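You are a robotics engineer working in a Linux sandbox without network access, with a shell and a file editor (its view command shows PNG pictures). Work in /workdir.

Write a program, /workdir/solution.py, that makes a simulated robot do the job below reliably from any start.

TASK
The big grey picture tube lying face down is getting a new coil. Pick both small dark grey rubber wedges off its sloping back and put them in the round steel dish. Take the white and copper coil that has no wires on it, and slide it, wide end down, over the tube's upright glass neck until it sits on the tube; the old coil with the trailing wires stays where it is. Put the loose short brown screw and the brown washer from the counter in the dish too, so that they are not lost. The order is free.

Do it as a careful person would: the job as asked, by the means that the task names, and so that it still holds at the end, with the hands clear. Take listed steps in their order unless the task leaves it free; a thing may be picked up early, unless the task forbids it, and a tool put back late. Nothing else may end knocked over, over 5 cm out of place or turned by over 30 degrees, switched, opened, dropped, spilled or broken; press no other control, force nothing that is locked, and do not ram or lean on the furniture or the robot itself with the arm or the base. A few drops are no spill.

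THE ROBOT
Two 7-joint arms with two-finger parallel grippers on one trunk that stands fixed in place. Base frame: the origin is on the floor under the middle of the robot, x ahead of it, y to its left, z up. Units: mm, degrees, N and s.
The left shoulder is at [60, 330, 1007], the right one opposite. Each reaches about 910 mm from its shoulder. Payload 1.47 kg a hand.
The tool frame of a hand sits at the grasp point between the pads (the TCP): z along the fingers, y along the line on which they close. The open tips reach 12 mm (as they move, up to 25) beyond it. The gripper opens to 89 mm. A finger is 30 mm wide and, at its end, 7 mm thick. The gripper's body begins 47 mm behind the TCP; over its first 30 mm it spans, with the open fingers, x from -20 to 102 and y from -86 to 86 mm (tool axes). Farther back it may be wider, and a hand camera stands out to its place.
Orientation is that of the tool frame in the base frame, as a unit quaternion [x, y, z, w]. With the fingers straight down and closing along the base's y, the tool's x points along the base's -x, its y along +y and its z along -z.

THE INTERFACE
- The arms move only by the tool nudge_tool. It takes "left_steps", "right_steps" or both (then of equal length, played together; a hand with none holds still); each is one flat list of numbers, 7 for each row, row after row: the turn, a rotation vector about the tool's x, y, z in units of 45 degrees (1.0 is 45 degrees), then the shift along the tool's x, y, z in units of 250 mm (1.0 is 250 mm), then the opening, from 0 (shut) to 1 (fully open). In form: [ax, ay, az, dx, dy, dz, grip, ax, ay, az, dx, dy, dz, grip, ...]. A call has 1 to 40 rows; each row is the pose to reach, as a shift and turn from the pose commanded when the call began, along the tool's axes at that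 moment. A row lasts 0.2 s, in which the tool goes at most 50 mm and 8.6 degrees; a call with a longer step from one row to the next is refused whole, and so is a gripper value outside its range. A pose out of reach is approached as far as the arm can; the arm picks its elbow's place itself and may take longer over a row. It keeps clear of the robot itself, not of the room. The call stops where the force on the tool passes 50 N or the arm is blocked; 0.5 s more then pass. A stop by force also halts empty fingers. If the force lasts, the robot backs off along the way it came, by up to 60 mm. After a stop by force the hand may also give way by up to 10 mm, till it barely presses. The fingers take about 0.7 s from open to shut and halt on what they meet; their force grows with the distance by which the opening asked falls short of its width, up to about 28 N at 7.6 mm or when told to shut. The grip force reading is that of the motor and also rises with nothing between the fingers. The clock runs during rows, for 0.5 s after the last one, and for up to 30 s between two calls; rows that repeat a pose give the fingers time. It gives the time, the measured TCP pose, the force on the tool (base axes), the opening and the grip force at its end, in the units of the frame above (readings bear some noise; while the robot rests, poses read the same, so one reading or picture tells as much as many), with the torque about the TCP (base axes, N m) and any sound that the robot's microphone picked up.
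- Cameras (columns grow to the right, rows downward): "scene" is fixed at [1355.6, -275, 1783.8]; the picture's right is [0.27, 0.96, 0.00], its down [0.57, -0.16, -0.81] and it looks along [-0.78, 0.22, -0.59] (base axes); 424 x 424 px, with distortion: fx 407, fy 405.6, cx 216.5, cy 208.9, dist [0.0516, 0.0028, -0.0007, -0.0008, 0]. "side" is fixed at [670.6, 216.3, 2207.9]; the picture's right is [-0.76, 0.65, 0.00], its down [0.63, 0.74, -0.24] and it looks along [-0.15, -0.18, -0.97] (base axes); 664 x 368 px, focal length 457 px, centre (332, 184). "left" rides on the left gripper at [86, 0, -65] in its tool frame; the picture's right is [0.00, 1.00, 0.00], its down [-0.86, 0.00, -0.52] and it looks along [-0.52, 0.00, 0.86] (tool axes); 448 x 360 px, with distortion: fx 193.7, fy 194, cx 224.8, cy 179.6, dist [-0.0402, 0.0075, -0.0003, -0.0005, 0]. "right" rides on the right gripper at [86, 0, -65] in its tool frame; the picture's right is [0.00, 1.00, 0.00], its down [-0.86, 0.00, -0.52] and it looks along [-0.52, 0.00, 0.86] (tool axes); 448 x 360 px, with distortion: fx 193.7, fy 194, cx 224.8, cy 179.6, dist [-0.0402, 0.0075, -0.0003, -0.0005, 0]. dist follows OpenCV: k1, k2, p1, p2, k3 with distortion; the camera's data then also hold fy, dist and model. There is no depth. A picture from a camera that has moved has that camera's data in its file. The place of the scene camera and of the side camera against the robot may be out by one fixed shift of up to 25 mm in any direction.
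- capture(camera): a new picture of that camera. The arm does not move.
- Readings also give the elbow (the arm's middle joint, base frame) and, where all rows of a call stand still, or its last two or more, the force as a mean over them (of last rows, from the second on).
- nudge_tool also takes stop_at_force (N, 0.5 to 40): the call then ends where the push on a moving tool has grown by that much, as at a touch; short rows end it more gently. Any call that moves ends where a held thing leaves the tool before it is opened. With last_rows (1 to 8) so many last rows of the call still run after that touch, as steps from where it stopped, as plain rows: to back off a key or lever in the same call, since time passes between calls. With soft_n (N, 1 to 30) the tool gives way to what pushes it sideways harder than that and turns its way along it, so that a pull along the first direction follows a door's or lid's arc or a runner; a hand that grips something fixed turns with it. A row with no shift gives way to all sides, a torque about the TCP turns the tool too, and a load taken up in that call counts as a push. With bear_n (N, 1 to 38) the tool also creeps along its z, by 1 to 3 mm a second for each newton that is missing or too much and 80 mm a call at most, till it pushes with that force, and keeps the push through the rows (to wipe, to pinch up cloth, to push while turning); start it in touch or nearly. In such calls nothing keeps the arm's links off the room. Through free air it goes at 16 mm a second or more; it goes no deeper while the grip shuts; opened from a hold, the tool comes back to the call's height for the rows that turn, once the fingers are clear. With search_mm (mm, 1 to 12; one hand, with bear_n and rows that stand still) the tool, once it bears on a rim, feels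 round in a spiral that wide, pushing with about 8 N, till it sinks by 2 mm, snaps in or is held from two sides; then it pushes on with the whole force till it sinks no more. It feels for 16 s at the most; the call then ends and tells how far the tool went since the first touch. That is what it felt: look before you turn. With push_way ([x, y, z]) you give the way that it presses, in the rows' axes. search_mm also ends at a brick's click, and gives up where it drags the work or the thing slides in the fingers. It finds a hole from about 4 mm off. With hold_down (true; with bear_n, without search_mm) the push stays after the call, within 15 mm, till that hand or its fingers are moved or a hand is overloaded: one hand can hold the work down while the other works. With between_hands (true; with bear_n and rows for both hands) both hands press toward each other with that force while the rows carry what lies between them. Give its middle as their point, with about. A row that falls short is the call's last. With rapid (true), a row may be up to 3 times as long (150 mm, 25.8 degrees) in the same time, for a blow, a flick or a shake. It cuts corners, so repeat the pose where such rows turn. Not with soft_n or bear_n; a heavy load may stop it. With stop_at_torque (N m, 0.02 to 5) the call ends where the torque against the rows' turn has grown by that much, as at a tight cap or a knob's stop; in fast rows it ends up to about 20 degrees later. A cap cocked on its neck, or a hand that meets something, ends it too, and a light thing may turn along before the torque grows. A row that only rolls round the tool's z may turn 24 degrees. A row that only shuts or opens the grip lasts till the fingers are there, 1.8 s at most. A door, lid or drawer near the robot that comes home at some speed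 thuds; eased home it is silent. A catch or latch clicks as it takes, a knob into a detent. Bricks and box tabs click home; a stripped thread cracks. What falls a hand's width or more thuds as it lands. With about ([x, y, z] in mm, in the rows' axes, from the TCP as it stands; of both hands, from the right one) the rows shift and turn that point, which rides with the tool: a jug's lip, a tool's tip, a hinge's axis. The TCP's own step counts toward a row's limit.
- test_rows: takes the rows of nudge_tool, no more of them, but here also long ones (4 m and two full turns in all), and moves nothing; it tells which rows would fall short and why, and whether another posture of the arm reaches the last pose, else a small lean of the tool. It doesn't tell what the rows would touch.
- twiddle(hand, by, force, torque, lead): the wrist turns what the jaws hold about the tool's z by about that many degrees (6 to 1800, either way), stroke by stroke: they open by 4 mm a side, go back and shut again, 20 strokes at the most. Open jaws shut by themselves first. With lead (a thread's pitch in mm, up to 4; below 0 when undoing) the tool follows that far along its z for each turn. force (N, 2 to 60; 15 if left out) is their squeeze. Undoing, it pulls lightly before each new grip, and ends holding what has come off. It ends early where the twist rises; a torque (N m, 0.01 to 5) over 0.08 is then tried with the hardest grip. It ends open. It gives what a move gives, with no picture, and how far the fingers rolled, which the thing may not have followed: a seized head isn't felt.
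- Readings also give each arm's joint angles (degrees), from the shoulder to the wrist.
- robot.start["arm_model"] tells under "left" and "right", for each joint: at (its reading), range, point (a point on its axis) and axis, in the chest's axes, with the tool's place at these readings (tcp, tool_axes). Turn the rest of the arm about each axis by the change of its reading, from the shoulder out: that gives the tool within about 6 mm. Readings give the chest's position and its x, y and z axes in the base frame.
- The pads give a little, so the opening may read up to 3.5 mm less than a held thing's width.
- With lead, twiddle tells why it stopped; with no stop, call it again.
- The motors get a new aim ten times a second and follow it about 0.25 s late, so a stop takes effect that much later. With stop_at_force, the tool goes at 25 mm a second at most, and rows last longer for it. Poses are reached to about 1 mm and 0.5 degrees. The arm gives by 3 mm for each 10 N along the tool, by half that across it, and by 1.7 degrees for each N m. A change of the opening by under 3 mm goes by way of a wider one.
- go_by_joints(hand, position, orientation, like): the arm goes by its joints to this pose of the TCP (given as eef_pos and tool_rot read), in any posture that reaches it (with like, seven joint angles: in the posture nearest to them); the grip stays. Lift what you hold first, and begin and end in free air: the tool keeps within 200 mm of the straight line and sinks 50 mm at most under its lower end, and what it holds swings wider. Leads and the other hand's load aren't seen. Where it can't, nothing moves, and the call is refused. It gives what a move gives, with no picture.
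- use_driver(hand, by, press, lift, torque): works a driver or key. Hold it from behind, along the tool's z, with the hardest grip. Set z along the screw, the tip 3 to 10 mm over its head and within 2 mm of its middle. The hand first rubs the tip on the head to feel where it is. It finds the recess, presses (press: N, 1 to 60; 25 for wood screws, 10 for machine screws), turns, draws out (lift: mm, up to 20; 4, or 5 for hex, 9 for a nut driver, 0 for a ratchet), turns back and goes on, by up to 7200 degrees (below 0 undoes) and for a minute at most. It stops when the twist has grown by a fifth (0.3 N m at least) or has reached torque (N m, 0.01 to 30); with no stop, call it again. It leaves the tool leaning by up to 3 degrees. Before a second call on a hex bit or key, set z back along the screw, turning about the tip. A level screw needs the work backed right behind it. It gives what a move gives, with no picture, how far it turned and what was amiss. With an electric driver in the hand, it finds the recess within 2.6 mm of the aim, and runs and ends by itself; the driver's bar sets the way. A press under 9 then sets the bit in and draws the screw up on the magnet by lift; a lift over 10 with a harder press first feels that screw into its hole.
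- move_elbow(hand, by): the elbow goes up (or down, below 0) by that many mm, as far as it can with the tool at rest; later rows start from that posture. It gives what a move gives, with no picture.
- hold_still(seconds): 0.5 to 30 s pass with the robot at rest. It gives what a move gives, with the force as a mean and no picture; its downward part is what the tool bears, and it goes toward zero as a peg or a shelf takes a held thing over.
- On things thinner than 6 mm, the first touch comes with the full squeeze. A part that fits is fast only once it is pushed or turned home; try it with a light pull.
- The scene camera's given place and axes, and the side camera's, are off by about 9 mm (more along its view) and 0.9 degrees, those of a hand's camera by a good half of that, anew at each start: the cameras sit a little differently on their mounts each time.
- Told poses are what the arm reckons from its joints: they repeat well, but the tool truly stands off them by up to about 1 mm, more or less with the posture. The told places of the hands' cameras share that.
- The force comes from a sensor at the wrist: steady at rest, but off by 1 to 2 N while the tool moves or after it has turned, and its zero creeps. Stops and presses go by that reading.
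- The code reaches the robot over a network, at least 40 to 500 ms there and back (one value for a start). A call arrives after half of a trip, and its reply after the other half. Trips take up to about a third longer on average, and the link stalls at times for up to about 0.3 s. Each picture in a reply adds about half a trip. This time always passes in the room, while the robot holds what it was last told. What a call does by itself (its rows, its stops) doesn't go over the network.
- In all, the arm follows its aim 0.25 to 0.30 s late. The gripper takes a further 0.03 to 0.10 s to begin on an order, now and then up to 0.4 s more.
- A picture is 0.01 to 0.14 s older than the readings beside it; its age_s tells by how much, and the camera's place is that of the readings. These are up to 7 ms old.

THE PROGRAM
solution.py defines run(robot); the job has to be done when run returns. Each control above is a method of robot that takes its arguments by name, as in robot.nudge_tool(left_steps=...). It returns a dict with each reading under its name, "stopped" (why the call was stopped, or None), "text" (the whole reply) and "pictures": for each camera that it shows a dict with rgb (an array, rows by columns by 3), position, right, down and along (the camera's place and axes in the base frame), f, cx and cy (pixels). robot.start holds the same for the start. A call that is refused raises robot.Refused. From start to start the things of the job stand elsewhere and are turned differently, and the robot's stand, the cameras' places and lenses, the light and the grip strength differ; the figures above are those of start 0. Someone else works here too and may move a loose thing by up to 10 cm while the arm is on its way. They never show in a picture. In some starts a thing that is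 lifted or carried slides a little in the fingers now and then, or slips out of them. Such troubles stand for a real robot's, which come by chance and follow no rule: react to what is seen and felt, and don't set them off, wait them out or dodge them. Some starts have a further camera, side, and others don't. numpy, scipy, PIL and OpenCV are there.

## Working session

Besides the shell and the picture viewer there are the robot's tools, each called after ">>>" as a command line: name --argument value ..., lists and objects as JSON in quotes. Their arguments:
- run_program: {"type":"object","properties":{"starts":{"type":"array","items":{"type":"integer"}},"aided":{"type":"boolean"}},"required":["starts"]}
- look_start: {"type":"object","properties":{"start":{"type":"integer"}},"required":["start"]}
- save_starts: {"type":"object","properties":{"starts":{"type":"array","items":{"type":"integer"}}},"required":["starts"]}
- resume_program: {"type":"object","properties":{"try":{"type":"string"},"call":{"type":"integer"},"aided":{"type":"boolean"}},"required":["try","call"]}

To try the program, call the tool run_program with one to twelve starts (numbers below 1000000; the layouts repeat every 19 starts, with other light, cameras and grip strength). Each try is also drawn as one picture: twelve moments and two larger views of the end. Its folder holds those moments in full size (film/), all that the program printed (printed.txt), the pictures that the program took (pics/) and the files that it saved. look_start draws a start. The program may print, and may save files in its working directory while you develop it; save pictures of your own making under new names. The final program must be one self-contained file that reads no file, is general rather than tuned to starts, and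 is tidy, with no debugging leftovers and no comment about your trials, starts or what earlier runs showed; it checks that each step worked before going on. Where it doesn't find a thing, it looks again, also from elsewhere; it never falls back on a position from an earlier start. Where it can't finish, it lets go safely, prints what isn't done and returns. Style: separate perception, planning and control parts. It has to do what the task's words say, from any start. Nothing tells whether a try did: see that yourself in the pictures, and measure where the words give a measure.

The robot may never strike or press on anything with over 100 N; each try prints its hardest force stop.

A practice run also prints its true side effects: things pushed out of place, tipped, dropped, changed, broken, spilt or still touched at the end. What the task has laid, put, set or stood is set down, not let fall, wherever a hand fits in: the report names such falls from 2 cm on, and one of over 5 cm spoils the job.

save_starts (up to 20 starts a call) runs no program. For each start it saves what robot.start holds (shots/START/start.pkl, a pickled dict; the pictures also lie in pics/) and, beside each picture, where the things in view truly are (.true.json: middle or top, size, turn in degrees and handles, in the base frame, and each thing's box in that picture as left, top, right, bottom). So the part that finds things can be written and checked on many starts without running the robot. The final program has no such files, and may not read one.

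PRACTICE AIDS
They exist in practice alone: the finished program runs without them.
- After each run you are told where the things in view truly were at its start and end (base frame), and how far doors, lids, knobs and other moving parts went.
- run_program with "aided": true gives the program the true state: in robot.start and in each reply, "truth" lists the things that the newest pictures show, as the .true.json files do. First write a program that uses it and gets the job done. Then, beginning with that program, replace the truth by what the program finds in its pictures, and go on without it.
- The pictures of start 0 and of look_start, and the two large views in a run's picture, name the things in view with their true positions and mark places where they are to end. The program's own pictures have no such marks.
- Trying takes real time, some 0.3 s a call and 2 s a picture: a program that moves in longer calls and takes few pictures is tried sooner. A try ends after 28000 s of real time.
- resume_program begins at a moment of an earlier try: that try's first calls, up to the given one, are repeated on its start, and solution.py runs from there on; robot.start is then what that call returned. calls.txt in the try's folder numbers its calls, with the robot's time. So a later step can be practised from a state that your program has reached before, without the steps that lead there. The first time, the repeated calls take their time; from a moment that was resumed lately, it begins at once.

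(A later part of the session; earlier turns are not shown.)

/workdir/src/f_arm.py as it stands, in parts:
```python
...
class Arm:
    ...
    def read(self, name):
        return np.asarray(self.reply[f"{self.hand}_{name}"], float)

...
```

```bash
cd /workdir; cat src/e_plan.py src/f_arm.py
```

```text
# ======================================================================================
# Planning
# ======================================================================================

SHOULDERS = {"left": np.array([60.0, 330.0, 1007.0]), "right": np.array([60.0, -330.0, 1007.0])}
UPPER_ARM, FOREARM, WRIST_BACK, WRIST_ASIDE = 298.0, 351.0, 247.0, 76.0
GRASP_OPENING = {"brass": 46.0, "wedge": 42.0, "coil": 73.0}
RELEASE_GAP = {"brass": 9.0, "wedge": 9.0, "coil": 18.0}


def other_hand(hand):
    return HANDS[1 - HANDS.index(hand)]


def balls(x, y, z, radius):
    """Spheres (x, y, z, radius) that fill a box, rounding off its edges."""
    lines = [np.linspace(low + radius, high - radius, int(np.ceil((high - low) / radius / 1.3)) - 1)
             if high - low > 2.7 * radius else [(low + high) / 2] for low, high in (x, y, z)]
    return np.array([(*centre, radius) for centre in itertools.product(*lines)])


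HAND_BALLS = np.vstack([balls((-38, 42), (-53, 53), (-150, -47), 22),
                        balls((-68, -30), (-22, 22), (-122, -73), 13),
                        balls((40, 102), (-22, 22), (-130, -60), 14),
                        [(0, 0, -z, 48) for z in (175, 210, 247)]])
NO_LOAD = np.zeros((0, 4))


def finger_balls(opening):
    half, tip = opening / 2, tip_reach(opening)
    one = np.vstack([balls((-15, 15), (half, half + 8), (tip - 16, tip), 4),
                     balls((-15, 15), (half, half + 14), (tip - 42, tip - 12), 7),
                     balls((-16, 16), (half + 2, half + 36), (-66, tip - 40), 13)])
    return np.vstack([one, one * [1, -1, 1, 1]])


def arm_balls(hand, pose):
    """Spheres for wrist and forearm with the elbow up, and how much reach the arm has to spare."""
    shoulder, along = SHOULDERS[hand], pose.R[:, 2]
    flange = pose.p - WRIST_BACK * along
    outward = heading(azimuth_of(flange - shoulder))
    aside = unit(outward - (outward @ along) * along)
    wrist = flange - WRIST_ASIDE * aside
    span, line = np.linalg.norm(wrist - shoulder), unit(wrist - shoulder)
    foot = (span ** 2 + UPPER_ARM ** 2 - FOREARM ** 2) / (2 * span)
    rise = np.sqrt(max(UPPER_ARM ** 2 - foot ** 2, 0.0))
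    elbow = shoulder + foot * line + rise * unit(UP - line[2] * line)
    centres = [*np.linspace(wrist, elbow, 7), *(wrist + k * np.cross(along, aside) for k in (-50, 50))]
    return np.column_stack([centres, np.full(len(centres), 55.0)]), UPPER_ARM + FOREARM - span


class Obstacles:
    """Distances to everything on the counter, but for one thing that is to be taken."""

    LEVELS = np.arange(0.0, NECK_HEIGHT + 7.0, 7.0)

    def __init__(self, scene, without=None):
        self.grid, self.counter = scene.grid, scene.counter
        heights = np.maximum(scene.tube, scene.clutter)
        solids = [(scene.dish, (0, 60, 62, 75, 76), (DISH_FLOOR, DISH_FLOOR, DISH_RIM, DISH_RIM, 0))]
        for thing in scene.things + scene.fitted:
            if thing is not without:
                solids.append((thing.foot, *self._outline(thing, thing.foot[2] - scene.counter)))
        for middle, radii, tops in solids:
            heights = np.maximum(heights, np.interp(self.grid.distance_from(middle), radii, tops))
        self.aside = np.dstack([self.grid.cell * cv2.distanceTransform(
            np.uint8(heights < level - 3.5), cv2.DIST_L2, 5) for level in self.LEVELS])

    @staticmethod
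    def _outline(thing, foot):
        if thing.kind == "coil":
            return (0, 25, 55, COIL_RADIUS, COIL_RADIUS + 1), np.r_[foot + np.array([COIL_TOP, COIL_TOP, 95, 25]), 0]
        radius = WEDGE_LENGTH / 2 if thing.kind == "wedge" else 13.0
        return (radius, radius + 1), (foot + 18, 0)

    def gap(self, spheres):
        """The least distance from any of some spheres to an obstacle."""
        above = np.maximum(spheres[:, 2:3] - self.counter - self.LEVELS, 0.0)
        distances = np.hypot(self.aside[self.grid.index(spheres)], above).min(1)
        return float(np.min(distances - spheres[:, 3]))

    def room(self, hand, pose, fingers, load=NO_LOAD):
        """The gaps that the fingers (with their load) and the rest of the arm have, and spare reach."""
        arm, spare = arm_balls(hand, pose)
        R = pose.R

        def placed(spheres):
            return np.column_stack([pose.p + spheres[:, :3] @ R.T, spheres[:, 3]])

        return (self.gap(placed(np.vstack([fingers, load]))),
                self.gap(np.vstack([placed(HAND_BALLS), arm])), spare)


@dataclass(frozen=True)
class Approach:
    """A way to bring a hand down on something: from far by near, then along way into contact."""
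    hand: str
    contact: Pose
    way: np.ndarray
    opening: float
    cost: float = 0.0
    stand_off: float = 36.0

    def shifted(self, by):
        return replace(self, contact=self.contact.shifted(by))

    @property
    def near(self):
        return self.contact.shifted(-self.stand_off * self.way)

    @property
    def far(self):
        return self.near.shifted(-90.0 * self.contact.R[:, 2])


@dataclass(frozen=True)
class Hold:
    """A thing in a hand."""
    hand: str
    kind: str
    foot: np.ndarray  # the middle of its underside, in the tool frame
    tilt: float       # the tool's tilt at which it is level
    turned: float     # its azimuth less the tool's
    width: float

    @classmethod
    def of(cls, hand, thing, pose, width):
        turned = wrapped(thing.azimuth - pose.azimuth)
        return cls(hand, thing.kind, (thing.foot - pose.p) @ pose.R,
                   pose.tilt - thing.slope * np.cos(np.radians(turned)), turned, width)

    def balls(self):
        if self.kind != "coil":
            return np.array([(*self.foot, 22.0)])
        level = np.array([(*(50 * heading(a) + 22 * UP), 25.0) for a in range(0, 360, 30)]
                         + [(0, 0, 60, 58.0)])
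        return np.column_stack([self.foot + level[:, :3] @ tool_axes(0.0, self.tilt), level[:, 3]])


def cheapest(approaches, obstacles):
    """The approach that is in reach and clear at the least cost, tight spots counted in; or None."""
    best = None
    for approach in sorted(approaches, key=lambda a: a.cost):
        if best and approach.cost >= best.cost:
            break
        fingers, risk = finger_balls(approach.opening), 0.0
        for pose in (approach.contact.shifted(-12 * approach.way), approach.near, approach.far):
            finger_gap, arm_gap, spare = obstacles.room(approach.hand, pose, fingers)
            ease = min(finger_gap / 6.0, arm_gap / 25.0, (spare - 4.0) / 25.0, 1.0)
            risk = max(risk, 4.0 * (1 - ease) ** 2 if ease > 0.1 else np.inf)
            if np.isinf(risk):
                break
        if approach.cost + risk < (best.cost if best else np.inf):
            best = replace(approach, cost=approach.cost + risk)
    return best


def azimuths_for(hand, place, widest, step):
    """Azimuths round the arm's own direction to a place, each with a cost for its twist."""
    toward = azimuth_of(place - SHOULDERS[hand])
    return [(toward + twist, 0.6 * (twist / widest) ** 2)
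            for twist in np.arange(-widest, widest + 1, step) if abs(toward + twist) < 175]


def grasps(hand, thing):
    """The ways to put a hand's open fingers either side of a thing, down on what lies under them."""
    opening = GRASP_OPENING[thing.kind]

    def approach(azimuth, tilt, corner, cost, way=None):
        pose = Pose(corner, azimuth, tilt)
        pose = pose.shifted(-pose.R @ (-15.0, 0.0, tip_reach(opening)))
        return Approach(hand, pose, pose.R[:, 2] if way is None else way, opening, cost)

    if thing.kind == "coil":
        return [approach(azimuth, tilt, thing.foot + COIL_BOARD * UP + 1.5 * heading(azimuth),
                         cost + abs(tilt - 60) / 8, -UP)
                for azimuth, cost in azimuths_for(hand, thing.foot, 36, 12) for tilt in (55, 60, 65)]
    if thing.kind == "brass":
        return [approach(azimuth, tilt, thing.foot - behind * heading(azimuth), cost + tilt / 12)
                for azimuth, cost in azimuths_for(hand, thing.foot, 135, 15)
                for tilt, behind in ((0, 15), (6, 10), (12, 5), (20, 3), (30, 2))]
    found, toward = [], azimuth_of(thing.foot - SHOULDERS[hand])
    for sense, behind in ((1, 13.0), (-1, 8.0)):
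        azimuth, slope = wrapped(thing.azimuth + 90 * (1 - sense)), sense * thing.slope
        corner = thing.foot - behind * (heading(azimuth) + np.tan(np.radians(slope)) * UP)
        found += [approach(azimuth, slope + lean, corner,
                           abs(lean - 20) / 20 + abs(azimuth - toward) / 90 + (sense < 0))
                  for lean in (0, 10, 20, 28, 36, 42) if abs(azimuth - toward) < 135]
    return found


def set_downs(hold, spot, widest=36, step=12):
    """The ways to set a held thing down with its foot on a spot."""
    leans = {"coil": (0,), "brass": (0, -12, 12, 24), "wedge": (0, -10, -20, 10, 20)}[hold.kind]
    opening, found = hold.width + RELEASE_GAP[hold.kind], []
    for (azimuth, cost), lean in itertools.product(azimuths_for(hold.hand, spot, widest, step), leans):
        pose = Pose(spot, azimuth, hold.tilt + lean)
        pose = pose.shifted(-pose.R @ hold.foot)
        pose = pose.shifted(max(spot[2] + tip_drop(opening, pose.tilt) - pose.p[2], 0.0) * UP)
        found.append(Approach(hold.hand, pose, -UP, opening, cost + abs(lean) / 20,
                              62.0 if hold.kind == "coil" else 40.0))
    return found


def footprint(kind, middle, azimuth):
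    """Points along a small thing's length."""
    return middle[:2] + np.outer((-12, 0, 12) if kind == "wedge" else (-3, 3), heading(azimuth)[:2])


def plan_storing(hold, scene, obstacles):
    """Set a thing on the dish's floor: off the middle, to leave room, and beside what lies there."""
    taken = [footprint(kind, scene.dish + offset, azimuth) for kind, offset, azimuth in scene.stored]
    found = []
    for offset in [r * heading(a) for r in (18, 28) for a in range(0, 360, 30)] + [np.zeros(3)]:
        spot = scene.dish + offset + DISH_FLOOR * UP
        for approach in set_downs(hold, spot, 60, 30):
            pose, half = approach.contact, approach.opening / 2 + 7
            tips = pose.p + np.array([(x, y, tip_reach(approach.opening))
                                      for x in (-15, 0, 15) for y in (-half, half)]) @ pose.R.T
            if max(apart(tip, scene.dish) for tip in tips) > DISH_ROOM:
                continue
            own = footprint(hold.kind, spot, pose.azimuth + hold.turned)
            gap = min([np.linalg.norm(points[:, None] - other, axis=-1).min() - radius
                       for other in taken for points, radius in ((own, 22), (tips[:, :2], 11))] + [6.0])
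            cost = approach.cost + (6.0 - gap) / 4 - np.linalg.norm(offset) / 28
            found.append(replace(approach, cost=cost))
    return cheapest(found, obstacles)


def plan_seating(hold, scene, obstacles):
    """Bring the coil over the neck; its contact pose has the coil's foot just over the neck's tip."""
    over = [replace(approach, stand_off=0.0) for approach in set_downs(hold, scene.neck + 22 * UP)]
    return cheapest(over, obstacles)


def plan_handing_over(hold, scene, obstacles):
    """Set a thing on a free spot of the counter from which the other hand can take it."""
    other, grid = other_hand(hold.hand), scene.grid
    radius = COIL_RADIUS if hold.kind == "coil" else 45.0
    free = np.minimum(obstacles.aside[..., 1], ndimage.distance_transform_edt(scene.extent) * grid.cell)
    reach = np.maximum(*(grid.distance_from(SHOULDERS[hand]) for hand in HANDS))
    costs = np.where(free > radius + 12, np.maximum(radius + 45 - free, 0) / 20 + reach / 200, np.inf)
    best = None
    for _ in range(40):
        cell = np.unravel_index(np.argmin(costs), costs.shape)
        if np.isinf(costs[cell]):
            break
        spot = at_height(grid.place(cell), scene.counter)
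        put = cheapest(set_downs(hold, spot), obstacles)
        take = put and cheapest(grasps(other, Thing(hold.kind, spot, put.contact.azimuth + hold.turned)),
                                obstacles)
        if take and (best is None or put.cost + take.cost + costs[cell] < best.cost):
            best = replace(put, cost=put.cost + take.cost + costs[cell])
        costs[grid.distance_from(spot) < 25] = np.inf
    return best


def plan_delivery(hold, scene, obstacles):
    return (plan_seating if hold.kind == "coil" else plan_storing)(hold, scene, obstacles)


def plan_taking(thing, scene, tried=()):
    """The best grasp, by a hand that can also deliver the thing if there is one; or None.

    Grasps like those that were tried in vain count as dearer.
    """
    obstacles, options = Obstacles(scene, thing), []
    for hand in HANDS:
        fresh = [replace(grasp, cost=grasp.cost + sum(
            0.7 for old in tried if old.hand == hand and old.contact.steps_to(grasp.contact, 60, 8) == 1))
            for grasp in grasps(hand, thing)]
        grasp = cheapest(fresh, obstacles)
        if grasp:
            hold = Hold.of(hand, thing, grasp.contact, GRASP_OPENING[thing.kind] - 19)
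            delivery = plan_delivery(hold, scene, obstacles)
            options.append((grasp.cost + (delivery.cost if delivery else 20.0), grasp))
    return min(options, key=lambda option: option[0])[1] if options else None


def plan_route(hand, start, goal, obstacles, opening, load=NO_LOAD):
    """The shortest clear way among straight, arched and drawn-in ones, as poses; or None."""
    fingers = finger_balls(opening)

    def ease(pose):
        finger_gap, arm_gap, spare = obstacles.room(hand, pose, fingers, load)
        return np.array([min(finger_gap, arm_gap), spare])

    def via(share, rise, draw, turned):
        p = start.toward(goal, share).p
        p = at_height(p, max(start.p[2], goal.p[2]) + rise) - draw * heading(azimuth_of(p - SHOULDERS[hand]))
        return replace(start.toward(goal, turned), p=p)

    routes = [[]]
    for rise, draw in itertools.product((-100, 0, 50, 100, 170), (0, 70, 150, 250)):
        routes += [[via(share, rise, draw, share)] for share in (0.0, 0.3, 0.5, 0.7, 1.0)]
        routes += [[via(a, rise, draw, 0.0), via(b, rise, draw, 1.0)] for a, b in ((0, 1), (0.2, 0.8))]
    routes = [[start, *vias, goal] for vias in routes
              if all(pose.p[2] >= min(start.p[2], goal.p[2]) for pose in vias)]
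    routes.sort(key=lambda route: np.linalg.norm(np.diff([pose.p for pose in route], axis=0), axis=1).sum())
    ends = ease(start), ease(goal)
    for wanted in ((45.0, 20.0), (25.0, 8.0), (10.0, 4.0)):
        def passable(pose):
            least = [end - 2.0 + 0.25 * np.linalg.norm(pose.p - at.p) * np.array([1.0, 0.0])
                     for end, at in zip(ends, (start, goal))]
            return np.all(ease(pose) >= np.min([wanted, *least], axis=0))

        for route in routes:
            if all(passable(a.toward(b, share)) for a, b in zip(route, route[1:])
                   for share in np.linspace(1, 0, a.steps_to(b, 20, 6), endpoint=False)):
                return route[1:]
    return None


# ======================================================================================
# Control
# ======================================================================================

class Setback(Exception):
    """A step did not work as planned."""


class Arm:
    """One arm with its gripper and camera. Every move is checked and raises Setback if it fails."""

    def __init__(self, robot, hand):
        self.robot, self.hand, self.reply = robot, hand, robot.start
        self.asked_opening = FULL_OPENING
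        self.mount, self.tint = np.zeros(6), np.ones(3)
        self.hold = None
        self.way_out = []  # poses that lead from among the things back to free air

    def read(self, name):
        return np.asarray(self.reply[f"{self.hand}_{name}"], float)

    @property
    def opening(self):
        return float(self.read("opening"))

    @property
    def pose(self):
        _, across, along = Rotation.from_quat(self.read("tool_rot")).as_matrix().T
        ahead = unit(np.cross(UP, across))
        return Pose(self.read("eef_pos"), azimuth_of(ahead), np.degrees(np.arctan2(along @ ahead, -along[2])))

    def look(self):
        view = View(self.hand, self.robot.capture(camera=self.hand)["pictures"][self.hand], self.opening)
        view.set_mount(self.mount)
        view.set_tint(self.tint)
        return view

    def unfold(self, pose):
        """Go to a pose in the elbow-up posture that the planning assumes."""
        self.reply = self.robot.go_by_joints(hand=self.hand, position=pose.p.tolist(), like=ELBOW_UP,
                                             orientation=Rotation.from_matrix(pose.R).as_quat().tolist())
        self._check_arrival(pose, self.reply["stopped"])

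    def reaches(self, poses):
        return not any("fall short" in key for key in self.robot.test_rows(**self._steps(poses)))

    def glide(self, route, step=40.0):
        """Go through some poses in free air, easing into each."""
        poses = []
        for start, goal in zip([self.pose, *route], route):
            shares = np.linspace(0, 1, 1 + start.steps_to(goal, step / 1.5, 5.0))[1:]
            poses += [start.toward(goal, s * s * (3 - 2 * s)) for s in shares] + [goal]
        self._check_arrival(route[-1], self._nudge(poses))

    def feel(self, goal, force=4.0, step=3.0, **options):
        """Go slowly toward a pose; True if a touch ended the move."""
        start = self.pose
        poses = [start.toward(goal, s) for s in np.linspace(0, 1, 1 + start.steps_to(goal, step, 2.0))[1:]]
        stopped = self._nudge(poses + [goal], stop_at_force=force, **options)
        if stopped and "force" in stopped:
            return True
        self._check_arrival(goal, stopped)
        return False

    def creep(self, goal):
        """Go slowly to a pose close to things, on a way on which nothing should be touched."""
        if self.feel(goal, force=6.0, step=10.0):
            raise Setback("something is in the hand's way")

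    def search(self, width, force):
        """Bear down and feel round in a spiral until the load sinks."""
        self._nudge([self.pose] * 3, bear_n=force, search_mm=width, push_way=(-UP @ self.pose.R).tolist())

    def grip(self, opening):
        self.asked_opening = opening
        self.reply = self.robot.nudge_tool(**{f"{self.hand}_steps": [0.0] * 6 + [opening / FULL_OPENING]})

    def _steps(self, poses):
        p, R = self.read("eef_pos"), Rotation.from_quat(self.read("tool_rot")).as_matrix()
        rows = [[*turn_between(R, pose.R) / (np.pi / 4), *(pose.p - p) @ R / 250.0,
                 self.asked_opening / FULL_OPENING] for pose in poses]
        return {f"{self.hand}_steps": np.ravel(rows).tolist()}

    def _nudge(self, poses, **options):
        """Play rows; returns why they stopped, if they did."""
        for first in range(0, len(poses), 40):
            self.reply = self.robot.nudge_tool(**self._steps(poses[first:first + 40]), **options)
            stopped = self.reply["stopped"]
            trace("  ", self.hand[0], self.pose.p, round(self.pose.azimuth), round(self.pose.tilt), self.opening, self.read("force"), (stopped or "")[:90])
            if self.hold and ("left the tool" in (stopped or "")
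                              or self.opening < HELD_WIDTH[self.hold.kind][0]):
                kind, self.hold = self.hold.kind, None
                raise Setback(f"the {NAMES[kind]} slipped out of the fingers")
            if stopped:
                return stopped
        return None

    def _check_arrival(self, goal, stopped):
        if stopped or self.pose.steps_to(goal, 6.0, 3.0) > 1:
            raise Setback(f"the {self.hand} hand did not arrive: {stopped or 'out of reach'}")
```

```bash
cd /workdir; cat src/g_job.py; cat dev/build.sh dev/debug.py dev/ld.py
```

```text
def poses(*rows):
    return [Pose(np.array(row[:3], float), *row[3:]) for row in rows]


ELBOW_UP = [0.0, -46.0, 0.0, 114.0, 0.0, 68.0, 0.0]
PARKED = dict(zip(HANDS, poses((360, 400, 1350, 0, 45), (360, -400, 1350, 0, 45))))
LOOKOUTS = [  # high over the counter; successive surveys take these sets in turn
    {"left": poses((400, 330, 1330, 0, 45), (480, 110, 1330, 35, 48),
                   (540, 300, 1330, 0, 25), (460, 480, 1330, -40, 55)),
     "right": poses((400, -330, 1330, 0, 45), (520, -110, 1320, -35, 42),
                    (620, -260, 1290, 5, 28), (470, -480, 1300, 45, 55))},
    {"left": poses((430, 220, 1330, 20, 48), (480, 40, 1320, -25, 40),
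                   (560, 180, 1330, -5, 30), (520, 420, 1340, -15, 35)),
     "right": poses((430, -420, 1300, 15, 38), (580, -380, 1280, -10, 30),
                    (540, -130, 1300, 5, 25), (470, -160, 1320, 40, 48))}]
WORK_AREA = Grid((380, -750), (1100, 700), 3.0)
WANTED = {"wedge": 2, "brass": 2, "coil": 1}
NAMES = {"wedge": "rubber wedge", "brass": "screw or washer", "coil": "coil"}
HELD_WIDTH = {"wedge": (8.0, 25.0), "brass": (3.0, 31.0), "coil": (33.0, 67.0)}
TIP_PLAY = {"wedge": 2.5, "brass": 2.2, "coil": 3.5}  # the tips advance as the fingers shut
MOST_SETBACKS = 6  # for each kind of thing


class Job:
    """The order of the work, and what to do when a step fails."""

    def __init__(self, robot):
        self.arms = {hand: Arm(robot, hand) for hand in HANDS}
        self.scene, self.surveys = None, 0
        self.setbacks = dict.fromkeys(WANTED, 0)
        self.grasps = []  # all that were tried, the latest last

    # ---- looking ----

    def survey(self):
        """Look over the counter with both hands and find all that is still to be moved."""
        views = []
        for arm in self.arms.values():
            self.park(arm)
        for hand, arm in self.arms.items():
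            if not arm.hold:
                arm.grip(0.0)
            for pose in LOOKOUTS[self.surveys % len(LOOKOUTS)][hand]:
                arm.glide([pose], 48.0)
                views.append(arm.look())
            arm.glide([PARKED[hand]], 48.0)
        self.surveys += 1
        scene = self.scene or self.set_up(views)
        middle, scene.things = (650.0, -100.0), []
        if scene.stored or self.grasps:
            scene.fitted = find_fitted_coil(views, scene)
        if not scene.fitted:
            scene.things = find_coil(views, scene, middle, 480)
        dish = find_dish(views, scene, middle, 480)
        if dish is None:
            raise Setback("the dish is not in sight")
        scene.dish = dish
        if self.scene is None:
            map_counter(views, scene)
            self.scene = scene
        for kind in ("wedge", "brass"):
            if self.missing(kind):
                found = [thing for thing in FINDERS[kind](views, scene, middle, 580)
                         if min(apart(thing.foot, shoulder) for shoulder in SHOULDERS.values()) < 880]
                scene.things += found[:self.missing(kind)]

    def set_up(self, views):
        """Calibrate the cameras on the first views, and find the counter and the tube."""
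        for view in views:
            view.set_mount(np.zeros(6))
        mounts, features = calibrate(views)
        counter = counter_height(features)
        for hand, arm in self.arms.items():
            own = [view for view in views if view.hand == hand]
            arm.mount, arm.tint = mounts[hand], counter_tint(own, WORK_AREA.points(counter))
            for view in own:
                view.set_tint(arm.tint)
        tube = find_tube(views, WORK_AREA, counter)
        if tube is None:
            raise Setback("the tube's neck is not in sight")
        trace("counter", counter, "neck", tube[0])
        return Scene(WORK_AREA, counter, *tube)

    def find_again(self, arm, thing):
        """Correct a thing's place from a close look; returns the shift, and whether it was moved."""
        others = [other for other in self.scene.of_kind(thing.kind) if other is not thing]
        found = [seen for seen in FINDERS[thing.kind]([arm.look()], self.scene, thing.foot, 125)
                 if all(apart(seen.foot, other.foot) > 12 for other in others)]
        if not found:
            raise Setback(f"the {NAMES[thing.kind]} is not where it was seen")
        seen = min(found, key=lambda seen: apart(seen.foot, thing.foot))
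        shift, turned = seen.foot - thing.foot, wrapped(seen.azimuth - thing.azimuth)
        thing.foot, thing.azimuth, thing.slope = seen.foot, seen.azimuth, seen.slope
        return shift, np.linalg.norm(shift) > 7 or abs(turned) > 10

    def find_collar(self, arm, view):
        """Measure how the coil lies in the hand; returns the middle of its collar's top."""
        pose = arm.pose
        expected = pose.p + pose.R @ arm.hold.foot + COIL_TOP * UP
        top, score = fit_round([view], COLLAR, expected, 12, 7.5, 0.5)
        trace("collar", top - expected, score)
        if score < 0.4:
            raise Setback("the coil's collar is not in sight between the fingers")
        arm.hold = replace(arm.hold, foot=(top - COIL_TOP * UP - pose.p) @ pose.R)
        return top

    # ---- getting about ----

    def travel(self, arm, goal):
        load = arm.hold.balls() if arm.hold else NO_LOAD
        route = plan_route(arm.hand, arm.pose, goal, Obstacles(self.scene), arm.opening, load)
        if route is None:
            raise Setback(f"the {arm.hand} hand has no clear way")
        arm.glide(route, 30.0 if arm.hold else 45.0)

    def back_out(self, arm):
        route, arm.way_out = arm.way_out, []
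        if route:
            arm.glide(route, 20.0)

    def park(self, arm):
        self.back_out(arm)
        if arm.pose.steps_to(PARKED[arm.hand], 10, 5) > 1:
            self.travel(arm, PARKED[arm.hand]) if self.scene else arm.glide([PARKED[arm.hand]])

    def go_in(self, arm, approach):
        arm.way_out = [approach.far]
        arm.creep(approach.near)
        arm.way_out = [approach.near, approach.far]

    def touch_down(self, arm, approach, early, late):
        """Go on from near until a touch, which has to come about where it is expected."""
        touched = arm.feel(approach.contact.shifted((late + 3) * approach.way))
        beyond = (arm.pose.p - approach.contact.p) @ approach.way
        trace("touch", touched, beyond)
        if not touched or not -early < beyond < late:
            raise Setback(f"the touch came {beyond:+.0f} mm from where it was expected" if touched
                          else "nothing was felt where a touch was expected")

    # ---- the steps of the job ----

    def aim_at(self, thing):
        """Bring an open hand near a thing, looking again until it is where the grasp expects it."""
        for _ in range(4):
            grasp = plan_taking(thing, self.scene, self.grasps)
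            if grasp is None:
                raise Setback(f"no hand can get at the {NAMES[thing.kind]}")
            arm = self.arms[grasp.hand]
            trace("grasp", thing.kind, grasp.hand, grasp.contact.p, grasp.contact.azimuth, grasp.contact.tilt, grasp.cost)
            self.park(self.arms[other_hand(grasp.hand)])
            arm.grip(grasp.opening)
            self.travel(arm, grasp.far)
            if not arm.reaches([grasp.near, grasp.contact]):
                self.grasps.append(grasp)
                continue
            shift, moved = self.find_again(arm, thing)
            if moved:
                continue
            grasp = grasp.shifted(shift)
            self.go_in(arm, grasp)
            shift, moved = self.find_again(arm, thing)
            if not moved:
                return arm, grasp.shifted(shift)
            self.back_out(arm)
        raise Setback(f"the {NAMES[thing.kind]} does not stay in reach")

    def take(self, thing):
        arm, grasp = self.aim_at(thing)
        self.grasps.append(grasp)
        arm.glide([grasp.near])
        self.touch_down(arm, grasp, early=8.0, late=10.0)
        play = -TIP_PLAY[thing.kind] * grasp.way
        arm.glide([arm.pose.shifted(play)])
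        arm.grip(0.0)
        least, most = HELD_WIDTH[thing.kind]
        trace("held", arm.opening)
        if not least < arm.opening < most:
            arm.grip(grasp.opening)
            raise Setback(f"the fingers did not close on the {NAMES[thing.kind]}")
        arm.hold = Hold.of(arm.hand, thing, grasp.contact.shifted(play), arm.opening)
        self.scene.things = [other for other in self.scene.things if other is not thing]
        if thing.kind == "coil":
            arm.way_out = [arm.pose.shifted(58.0 * UP)]
        self.back_out(arm)
        if thing.kind == "coil":
            self.find_collar(arm, arm.look())

    def deliver(self, arm):
        obstacles = Obstacles(self.scene)
        approach = plan_delivery(arm.hold, self.scene, obstacles)
        if approach:
            (self.seat if arm.hold.kind == "coil" else self.store)(arm, approach)
            return
        approach = plan_handing_over(arm.hold, self.scene, obstacles)
        if approach is None:
            raise Setback(f"there is no free spot for the {NAMES[arm.hold.kind]} that both hands reach")
        self.scene.things.append(self.set_down(arm, approach))

    def let_go(self, arm):
        """Open the hand on a thing that stands, and tell where it stands."""
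        hold, pose, arm.hold = arm.hold, arm.pose, None
        arm.grip(min(arm.opening + RELEASE_GAP[hold.kind], FULL_OPENING))
        return Thing(hold.kind, pose.p + pose.R @ hold.foot, wrapped(pose.azimuth + hold.turned))

    def set_down(self, arm, approach):
        """Stand the held thing on the counter or the tube."""
        self.travel(arm, approach.near)
        arm.way_out = [approach.near]
        self.touch_down(arm, approach, early=12.0, late=12.0)
        thing = self.let_go(arm)
        arm.way_out = [approach.near, approach.far]
        self.back_out(arm)
        return replace(thing, foot=at_height(thing.foot, self.scene.counter + self.scene.tube[WORK_AREA.index(thing.foot)]))

    def store(self, arm, approach):
        """Set the held thing on the dish's floor and see that it lies there."""
        scene = self.scene
        trace("store", approach.contact.p, approach.contact.azimuth, approach.contact.tilt, approach.cost)
        self.travel(arm, approach.far)
        dish = find_dish([arm.look()], scene, scene.dish, 125)
        if dish is None:
            raise Setback("the dish is not where it was seen")
        shift, scene.dish = dish - scene.dish, dish
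        if np.linalg.norm(shift) > 8:
            return
        approach = approach.shifted(shift)
        self.go_in(arm, approach)
        self.touch_down(arm, approach, early=20.0, late=8.0)
        thing = self.let_go(arm)
        scene.stored.append((thing.kind, thing.foot - dish, thing.azimuth))
        self.back_out(arm)
        if not shows_a_thing(arm.look(), at_height(thing.foot, scene.counter + DISH_FLOOR)):
            scene.stored.pop()
            raise Setback(f"the {NAMES[thing.kind]} is not to be seen in the dish")

    def centre_on_neck(self, arm):
        """With the neck's tip just under the collar's top, shift until it is seen in its middle."""
        for _ in range(5):
            view = arm.look()
            top = self.find_collar(arm, view)
            tip, score = fit_round([view], NECK_TIP, self.scene.neck, 8, 0, 0.4)
            trace("tip", tip - top, score)
            if score < 0.35:
                raise Setback("the neck's tip is not in sight through the collar")
            if apart(tip, top) < 0.45:
                return
            arm.glide([arm.pose.shifted(at_height(tip - top, 0.0))])

    def seat(self, arm, approach):
        """Slide the coil down the neck, and let go only once the tube bears it."""
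        neck = self.scene.neck

        def with_collar(under_tip):
            pose = arm.pose
            return pose.shifted((neck[2] - under_tip - COIL_TOP - (pose.p + pose.R @ arm.hold.foot)[2]) * UP)

        def depth():
            return with_collar(0.0).p[2] - arm.pose.p[2]

        self.travel(arm, approach.contact)
        arm.glide([arm.pose.shifted(at_height(neck - self.find_collar(arm, arm.look()), 0.0))])
        arm.way_out = [arm.pose]
        for attempt in range(3):
            arm.creep(with_collar(-8.0))
            self.centre_on_neck(arm)
            touched = arm.feel(with_collar(SEATED_DEPTH + 14.0), force=5.0)
            if touched and depth() < SEATED_DEPTH / 2 and attempt > 0:
                arm.search(width=4.0, force=6.0)
                touched = arm.feel(with_collar(SEATED_DEPTH + 14.0), force=5.0)
            trace("seat", touched, depth())
            if touched and abs(depth() - SEATED_DEPTH) < 8.0:
                break
            arm.glide([with_collar(-14.0)], 10.0)
        else:
            raise Setback("the coil does not slide down the neck")
        self.let_go(arm)
        arm.way_out = [arm.pose.shifted(-90.0 * arm.pose.R[:, 2])]
        self.back_out(arm)
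        self.scene.fitted = find_fitted_coil([arm.look()], self.scene)
        if not self.scene.fitted:
            raise Setback("the coil is not to be seen on the tube")

    # ---- the whole ----

    def missing(self, kind):
        if self.scene is None:
            return WANTED[kind]
        done = [entry[0] for entry in self.scene.stored] + [coil.kind for coil in self.scene.fitted]
        return WANTED[kind] - done.count(kind)

    def advance(self, kind):
        """Do the next step for one kind of thing."""
        holding = [arm for arm in self.arms.values() if arm.hold]
        if holding:
            self.deliver(holding[0])
        elif self.scene and self.scene.of_kind(kind):
            self.take(min(self.scene.of_kind(kind), key=lambda thing: sum(
                apart(grasp.contact.p, thing.foot) < 40 for grasp in self.grasps)))
        else:
            raise Setback(f"no {NAMES[kind]} is in sight")

    def put_back(self):
        """Stand what a hand still holds where it was taken from."""
        for arm in self.arms.values():
            if arm.hold:
                self.back_out(arm)
                self.scene.things.append(self.set_down(arm, replace(self.grasps[-1], way=-UP, stand_off=58.0)))

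    def work(self):
        for hand, arm in self.arms.items():
            arm.unfold(PARKED[hand])
        stale = True
        for kind in WANTED:
            while self.missing(kind) and self.setbacks[kind] < MOST_SETBACKS:
                try:
                    if stale:
                        if kind == "coil":
                            self.put_back()
                        self.survey()
                        stale = False
                    else:
                        self.advance(kind)
                except Setback as setback:
                    print(f"Setback: {setback}.")
                    self.setbacks[kind] += 1
                    stale = True
            self.put_back()

    def finish(self):
        for step in [self.put_back] + [lambda arm=arm: self.park(arm) for arm in self.arms.values()]:
            try:
                step()
            except Setback as setback:
                print(f"While leaving: {setback}.")
        undone = [f"{self.missing(kind)} x {NAMES[kind]}" for kind in WANTED if self.missing(kind)]
        print("Not done: " + ", ".join(undone) + "." if undone else
              "Done: the coil sits on the tube; the wedges, the screw and the washer are in the dish.")


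def run(robot):
    job = Job(robot)
    try:
        job.work()
    except (Setback, robot.Refused) as reason:
        print(f"Stopping: {reason}")
    job.finish()
cd /workdir; cat src/[a-z]_*.py dev/debug.py "$@" > solution.py; python3 -c "import ast;ast.parse(open('/workdir/solution.py').read())"


import pickle as _pk
_n = [0]
def _look(self):
    pic = self.robot.capture(camera=self.hand)["pictures"][self.hand]
    import sys
    tag = sys._getframe(1).f_code.co_name
    _pk.dump({'pic': pic, 'rd': {k: v for k, v in self.reply.items() if k not in ('pictures', 'text')}, 'mount': self.mount, 'tint': self.tint}, open(f'snap{_n[0]:02d}_{self.hand}_{tag}.pkl', 'wb'))
    print('snap', _n[0], tag, 't', self.reply['t']); _n[0] += 1
    view = View(self.hand, pic, self.opening)
    view.set_mount(self.mount)
    view.set_tint(self.tint)
    return view
Arm.look = _look
_finish = Job.finish
def _fin(self):
    if self.scene: _pk.dump(self.scene.__dict__ | {'grid': None, 'things': [t.__dict__ for t in self.scene.things], 'fitted': []}, open('scene.pkl', 'wb'))
    _finish(self)
Job.finish = _fin
import pickle,glob,json,os,sys,numpy as np
src=''.join(open(f).read() for f in sorted(glob.glob('/workdir/src/[a-z]_*.py')))
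exec(compile(src,'solution_src','exec'))
def truth(s):
    th={}
    for f in glob.glob(f'/workdir/shots/{s%19}/pics/*.true.json'):
        for t in json.load(open(f))['things']: th[(t['name'],tuple(t['centre']))]=t
    T={}
    for (n,c),t in sorted(th.items()): T.setdefault(n,[]).append(t)
    T['neck']=np.array(T['picture tube'][0]['centre'])+[-27,4,166]
    return T
def loadview(f,mounts=None):
    d=pickle.load(open(f,'rb')); h='left' if '_left' in os.path.basename(f) else 'right'
    v=View(h,d['pic'],d['rd'][h+'_opening']); v.rd=d['rd']
    if mounts: v.set_mount(mounts[h])
    return v
def survey(run):
    V=[loadview(f) for f in sorted(glob.glob(run+'/*survey.pkl'))]
    c=run+'/cal.cache'
    if os.path.exists(c) and not os.environ.get('RECAL'):
        m,P=pickle.load(open(c,'rb'))
        for v in V: v.set_mount(m[v.hand])
    else:
        m,P=calibrate(V); pickle.dump((m,P),open(c,'wb'))
    return V,m,P
def sn(run): return int(run.split('start')[-1])
RUNS=sorted(glob.glob('/workdir/runs/009_*'),key=sn)
def tile(ims,nc,out='/workdir/pics/a.png'):
    ims=[np.clip(i,0,255).astype(np.uint8) for i in ims]; ims=[np.dstack([i]*3) if i.ndim==2 else i for i in ims]
    H=max(i.shape[0] for i in ims)+2;W=max(i.shape[1] for i in ims)+2
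    M=np.zeros(((len(ims)+nc-1)//nc*H,nc*W,3),np.uint8)
    for k,i in enumerate(ims): M[k//nc*H:k//nc*H+i.shape[0],k%nc*W:k%nc*W+i.shape[1]]=i
    cv2.imwrite(out,M[...,::-1])
def tinted(run):
    V,m,P=survey(run); z=counter_height(P)
    g=Grid((380,-750),(1100,700),6.0); tints={}
    for h in HANDS:
        tints[h]=counter_tint([v for v in V if v.hand==h],g.points(z))
    for v in V: v.set_tint(tints[v.hand])
    return V,z,P
r=lambda a,n=1:np.round(np.asarray(a,float),n)
np.set_printoptions(suppress=True,linewidth=200)
```

```bash
cd /workdir; grep -v "^snap" runs/010_start3/printed.txt | sed -n 1,400p | cut -c1-170 | grep -n -A22 "grasp brass" | head -120; ls runs/010_start3
```

```text
65:grasp brass right [ 701.6 -310.7  925.5] 1.72 6 0.5
66-   l [ 359.4  400.4 1349.8] 0 45 27.5 [-0.2  0.   0. ] 
67-   r [ 688.2 -311.5 1050.6] 2 6 45.5 [-0.4  0.2  0. ] 
68-brass [ 701.1 -313.7] 515.25 0.47 1.0
69-   r [ 699.6 -314.1  960.9] 2 6 45.5 [ 0.6 -0.1 -0.3] 
70-brass [ 702.6 -313.5] 569.25 0.51 1.0
71-   r [ 701.9 -313.8  961. ] 2 6 45.5 [ 0.6 -0.1 -0.2] 
72-   r [ 705.7 -312.9  924.6] 2 6 45.5 [ 0.  -0.1  0.7] stopped in row 15 (right hand): the force on the tool changed by as much as was asked; the
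73-touch True 0.93
74-   r [ 705.9 -313.   926.9] 2 6 45.5 [ 0.  -0.2 -0.1] 
75-held 0.0
76-Setback: the fingers did not close on the screw or washer.
77-   r [ 690.4 -313.9 1050.2] 2 6 46.1 [-0.1  0.   0.3] 
78-   r [ 361.2 -401.5 1350.5] 0 45 46.1 [ 0.  -0.4 -0.4] 
79-   l [ 429.7  220.1 1329.3] 20 48 0.0 [ 0.2 -0.2  0.2] 
80-   l [ 480.6   39.7 1320.6] -25 40 0.0 [ 0.4 -0.3  0. ] 
81-   l [ 559.4  180.1 1330. ] -5 30 0.0 [ 0.1 -0.1 -0.1] 
82-   l [ 519.1  420.  1340.6] -15 35 0.0 [ 0.1 -0.4 -0.1] 
83-   l [ 359.8  399.4 1350. ] 0 45 0.0 [ 0.  -0.5  0.1] 
84-   r [ 430.3 -419.3 1299.8] 15 38 0.0 [-0.5 -0.1  0.2] 
85-   r [ 579.8 -380.1 1280.7] -10 30 0.0 [-0.2 -0.3 -0.1] 
86-   r [ 541.  -129.9 1301. ] 5 25 0.0 [-0.4 -0.1  0. ] 
87-   r [ 469.2 -160.3 1320. ] 40 48 0.0 [-0.2  0.1 -0.2] 
--
97:grasp brass right [ 573.8 -476.9  924. ] -30.96 0 0.01
98-   r [ 573.3 -476.7 1049.4] -31 0 46.1 [-0.1 -0.7  0.3] 
99-brass [ 572.2 -479.8] 389.25 0.62 1.0
100-   r [ 572.3 -480.3  960.7] -31 0 46.1 [-0.2  0.5  0. ] 
101-brass [ 571.8 -480.1] 474.75 0.64 1.0
102-   r [ 571.6 -480.9  959.9] -31 0 46.1 [-0.1  0.2  0.1] 
103-   r [ 572.4 -480.3  923.5] -31 0 46.1 [-0.4 -0.3  0.4] stopped in row 15 (right hand): the force on the tool changed by as much as was asked; the
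104-touch True 0.53
105-   r [ 572.  -479.7  925.6] -31 0 46.1 [-0.1  0.1 -0.4] 
106-held 20.3
107-   r [ 572.5 -479.8 1049.8] -31 0 20.3 [ 0.   0.1 -0.3] 
108-store [ 570.7 -274.6  940.2] -23.81 0.0 -0.37
109-   r [ 570.9 -274.  1070.3] -24 0 20.3 [-0.1  0.1 -0.1] 
110-dish [ 584.7 -301.1] 0.71
111-   r [ 569.8 -277.1  980.2] -24 0 20.3 [ 0.5  0.4 -0.6] 
112-   r [ 570.8 -276.8  939.7] -24 0 20.3 [-0.1 -0.6  0.9] stopped in row 15 (right hand): the force on the tool changed by as much as was asked; the
113-touch True 0.53
114-   r [ 570.6 -275.8 1070.2] -24 0 29.2 [-0.2 -0.2  0. ] 
115-in dish 0.95 1.0
116:grasp brass right [ 703.1 -325.5  925.5] -14.54 6 0.51
117-   r [ 690.7 -322.4 1051. ] -15 6 46.1 [ 0.1 -0.5  0.2] 
118-brass [ 702.9 -328.3] 517.5 0.47 1.0
119-   r [ 701.1 -327.9  960.7] -15 6 46.1 [-0.3 -0.2  0.2] 
120-brass [ 703.4 -328.7] 560.25 0.49 1.0
121-   r [ 702.4 -328.3  961.9] -15 6 46.1 [0.  0.  0.1] 
122-   r [ 706.3 -329.3  924.9] -14 6 46.1 [-0.2 -0.2  1. ] stopped in row 15 (right hand): the force on the tool changed by as much as was asked; the
123-touch True 0.62
124-   r [ 706.1 -329.1  926.7] -14 6 46.1 [-0.1  0.1  0.2] 
125-held 25.2
126-   r [ 692.3 -325.5 1050.6] -15 6 25.2 [ 0.1 -0.1 -0.2] 
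127-store [ 600.7 -324.2  941.7] 30.49 6.0 1.91
128-   r [ 592.7 -329.2 1070.6] 31 6 25.2 [0.  0.3 0. ] 
129-dish [ 585.9 -300.3] 0.71
130-   r [ 602.  -323.8  982. ] 31 6 25.2 [-0.3 -0.2  0.2] 
131-   r [ 601.8 -323.2  941.7] 31 6 25.2 [-0.2 -0.1  0.2] stopped in row 16 (right hand): the force on the tool changed by as much as was asked; the
132-touch True -0.04
133-   r [ 593.  -328.1 1071.1] 30 6 34.0 [-0.2  0.1 -0.5] 
134-in dish 0.95 1.0
135-grasp coil right [ 885.6 -213.3 1010.2] 8.04 60 0.0
136-   r [ 807.6 -223.4 1091. ] 8 60 72.7 [-0.2  0.1 -0.7] 
137-coil [ 892.3 -213.3 1010.3] 0.96
138-   r [ 887.1 -214.3 1045.7] 8 60 72.7 [ 0.4 -0.3  0.4] 
calls.txt
film
film.png
pics
printed.txt
scene.pkl
snap00_left_survey.pkl
snap01_left_survey.pkl
snap02_left_survey.pkl
snap03_left_survey.pkl
snap04_right_survey.pkl
snap05_right_survey.pkl
snap06_right_survey.pkl
snap07_right_survey.pkl
snap08_right_find_again.pkl
snap09_right_find_again.pkl
snap10_right_store.pkl
snap11_right_store.pkl
snap12_left_find_again.pkl
snap13_left_find_again.pkl
snap14_left_store.pkl
snap15_left_store.pkl
snap16_right_find_again.pkl
snap17_right_find_again.pkl
snap18_left_survey.pkl
snap19_left_survey.pkl
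snap20_left_survey.pkl
snap21_left_survey.pkl
snap22_right_survey.pkl
snap23_right_survey.pkl
snap24_right_survey.pkl
snap25_right_survey.pkl
snap26_right_find_again.pkl
snap27_right_find_again.pkl
snap28_right_store.pkl
snap29_right_store.pkl
snap30_right_find_again.pkl
snap31_right_find_again.pkl
snap32_right_store.pkl
snap33_right_store.pkl
snap34_right_find_again.pkl
snap35_right_find_again.pkl
snap36_right_take.pkl
snap37_left_find_again.pkl
snap38_left_find_again.pkl
snap39_left_take.pkl
snap40_left_seat.pkl
snap41_left_centre_on_neck.pkl
snap42_left_centre_on_neck.pkl
snap43_left_seat.pkl
solution.py
```

```bash
cd /workdir; python3 - <<'E'
import re
def sub(f,a,b):
    s=open(f).read(); assert s.count(a)==1,(f,a,s.count(a)); open(f,'w').write(s.replace(a,b))
sub('src/g_job.py','"brass": 2.2, "coil": 3.5}','"brass": 0.8, "coil": 3.5}')
sub('src/e_plan.py','''        self.aside = np.dstack([self.grid.cell * cv2.distanceTransform(
            np.uint8(heights < level - 3.5), cv2.DIST_L2, 5) for level in self.LEVELS])''','''        cells = [cv2.distanceTransform(np.uint8(heights < level - 3.5), cv2.DIST_L2, 5) for level in self.LEVELS]
        self.aside = self.grid.cell * np.minimum(np.dstack(cells), 1000.0)''')
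sub('src/g_job.py','''            except Setback as setback:
                print(f"While leaving''','''            except (Setback, self.refused) as setback:
                print(f"While leaving''')
sub('src/g_job.py','''        self.scene, self.surveys = None, 0
''','''        self.scene, self.surveys, self.refused = None, 0, robot.Refused
''')
E
sh dev/build.sh
```

```text
(no output)
```

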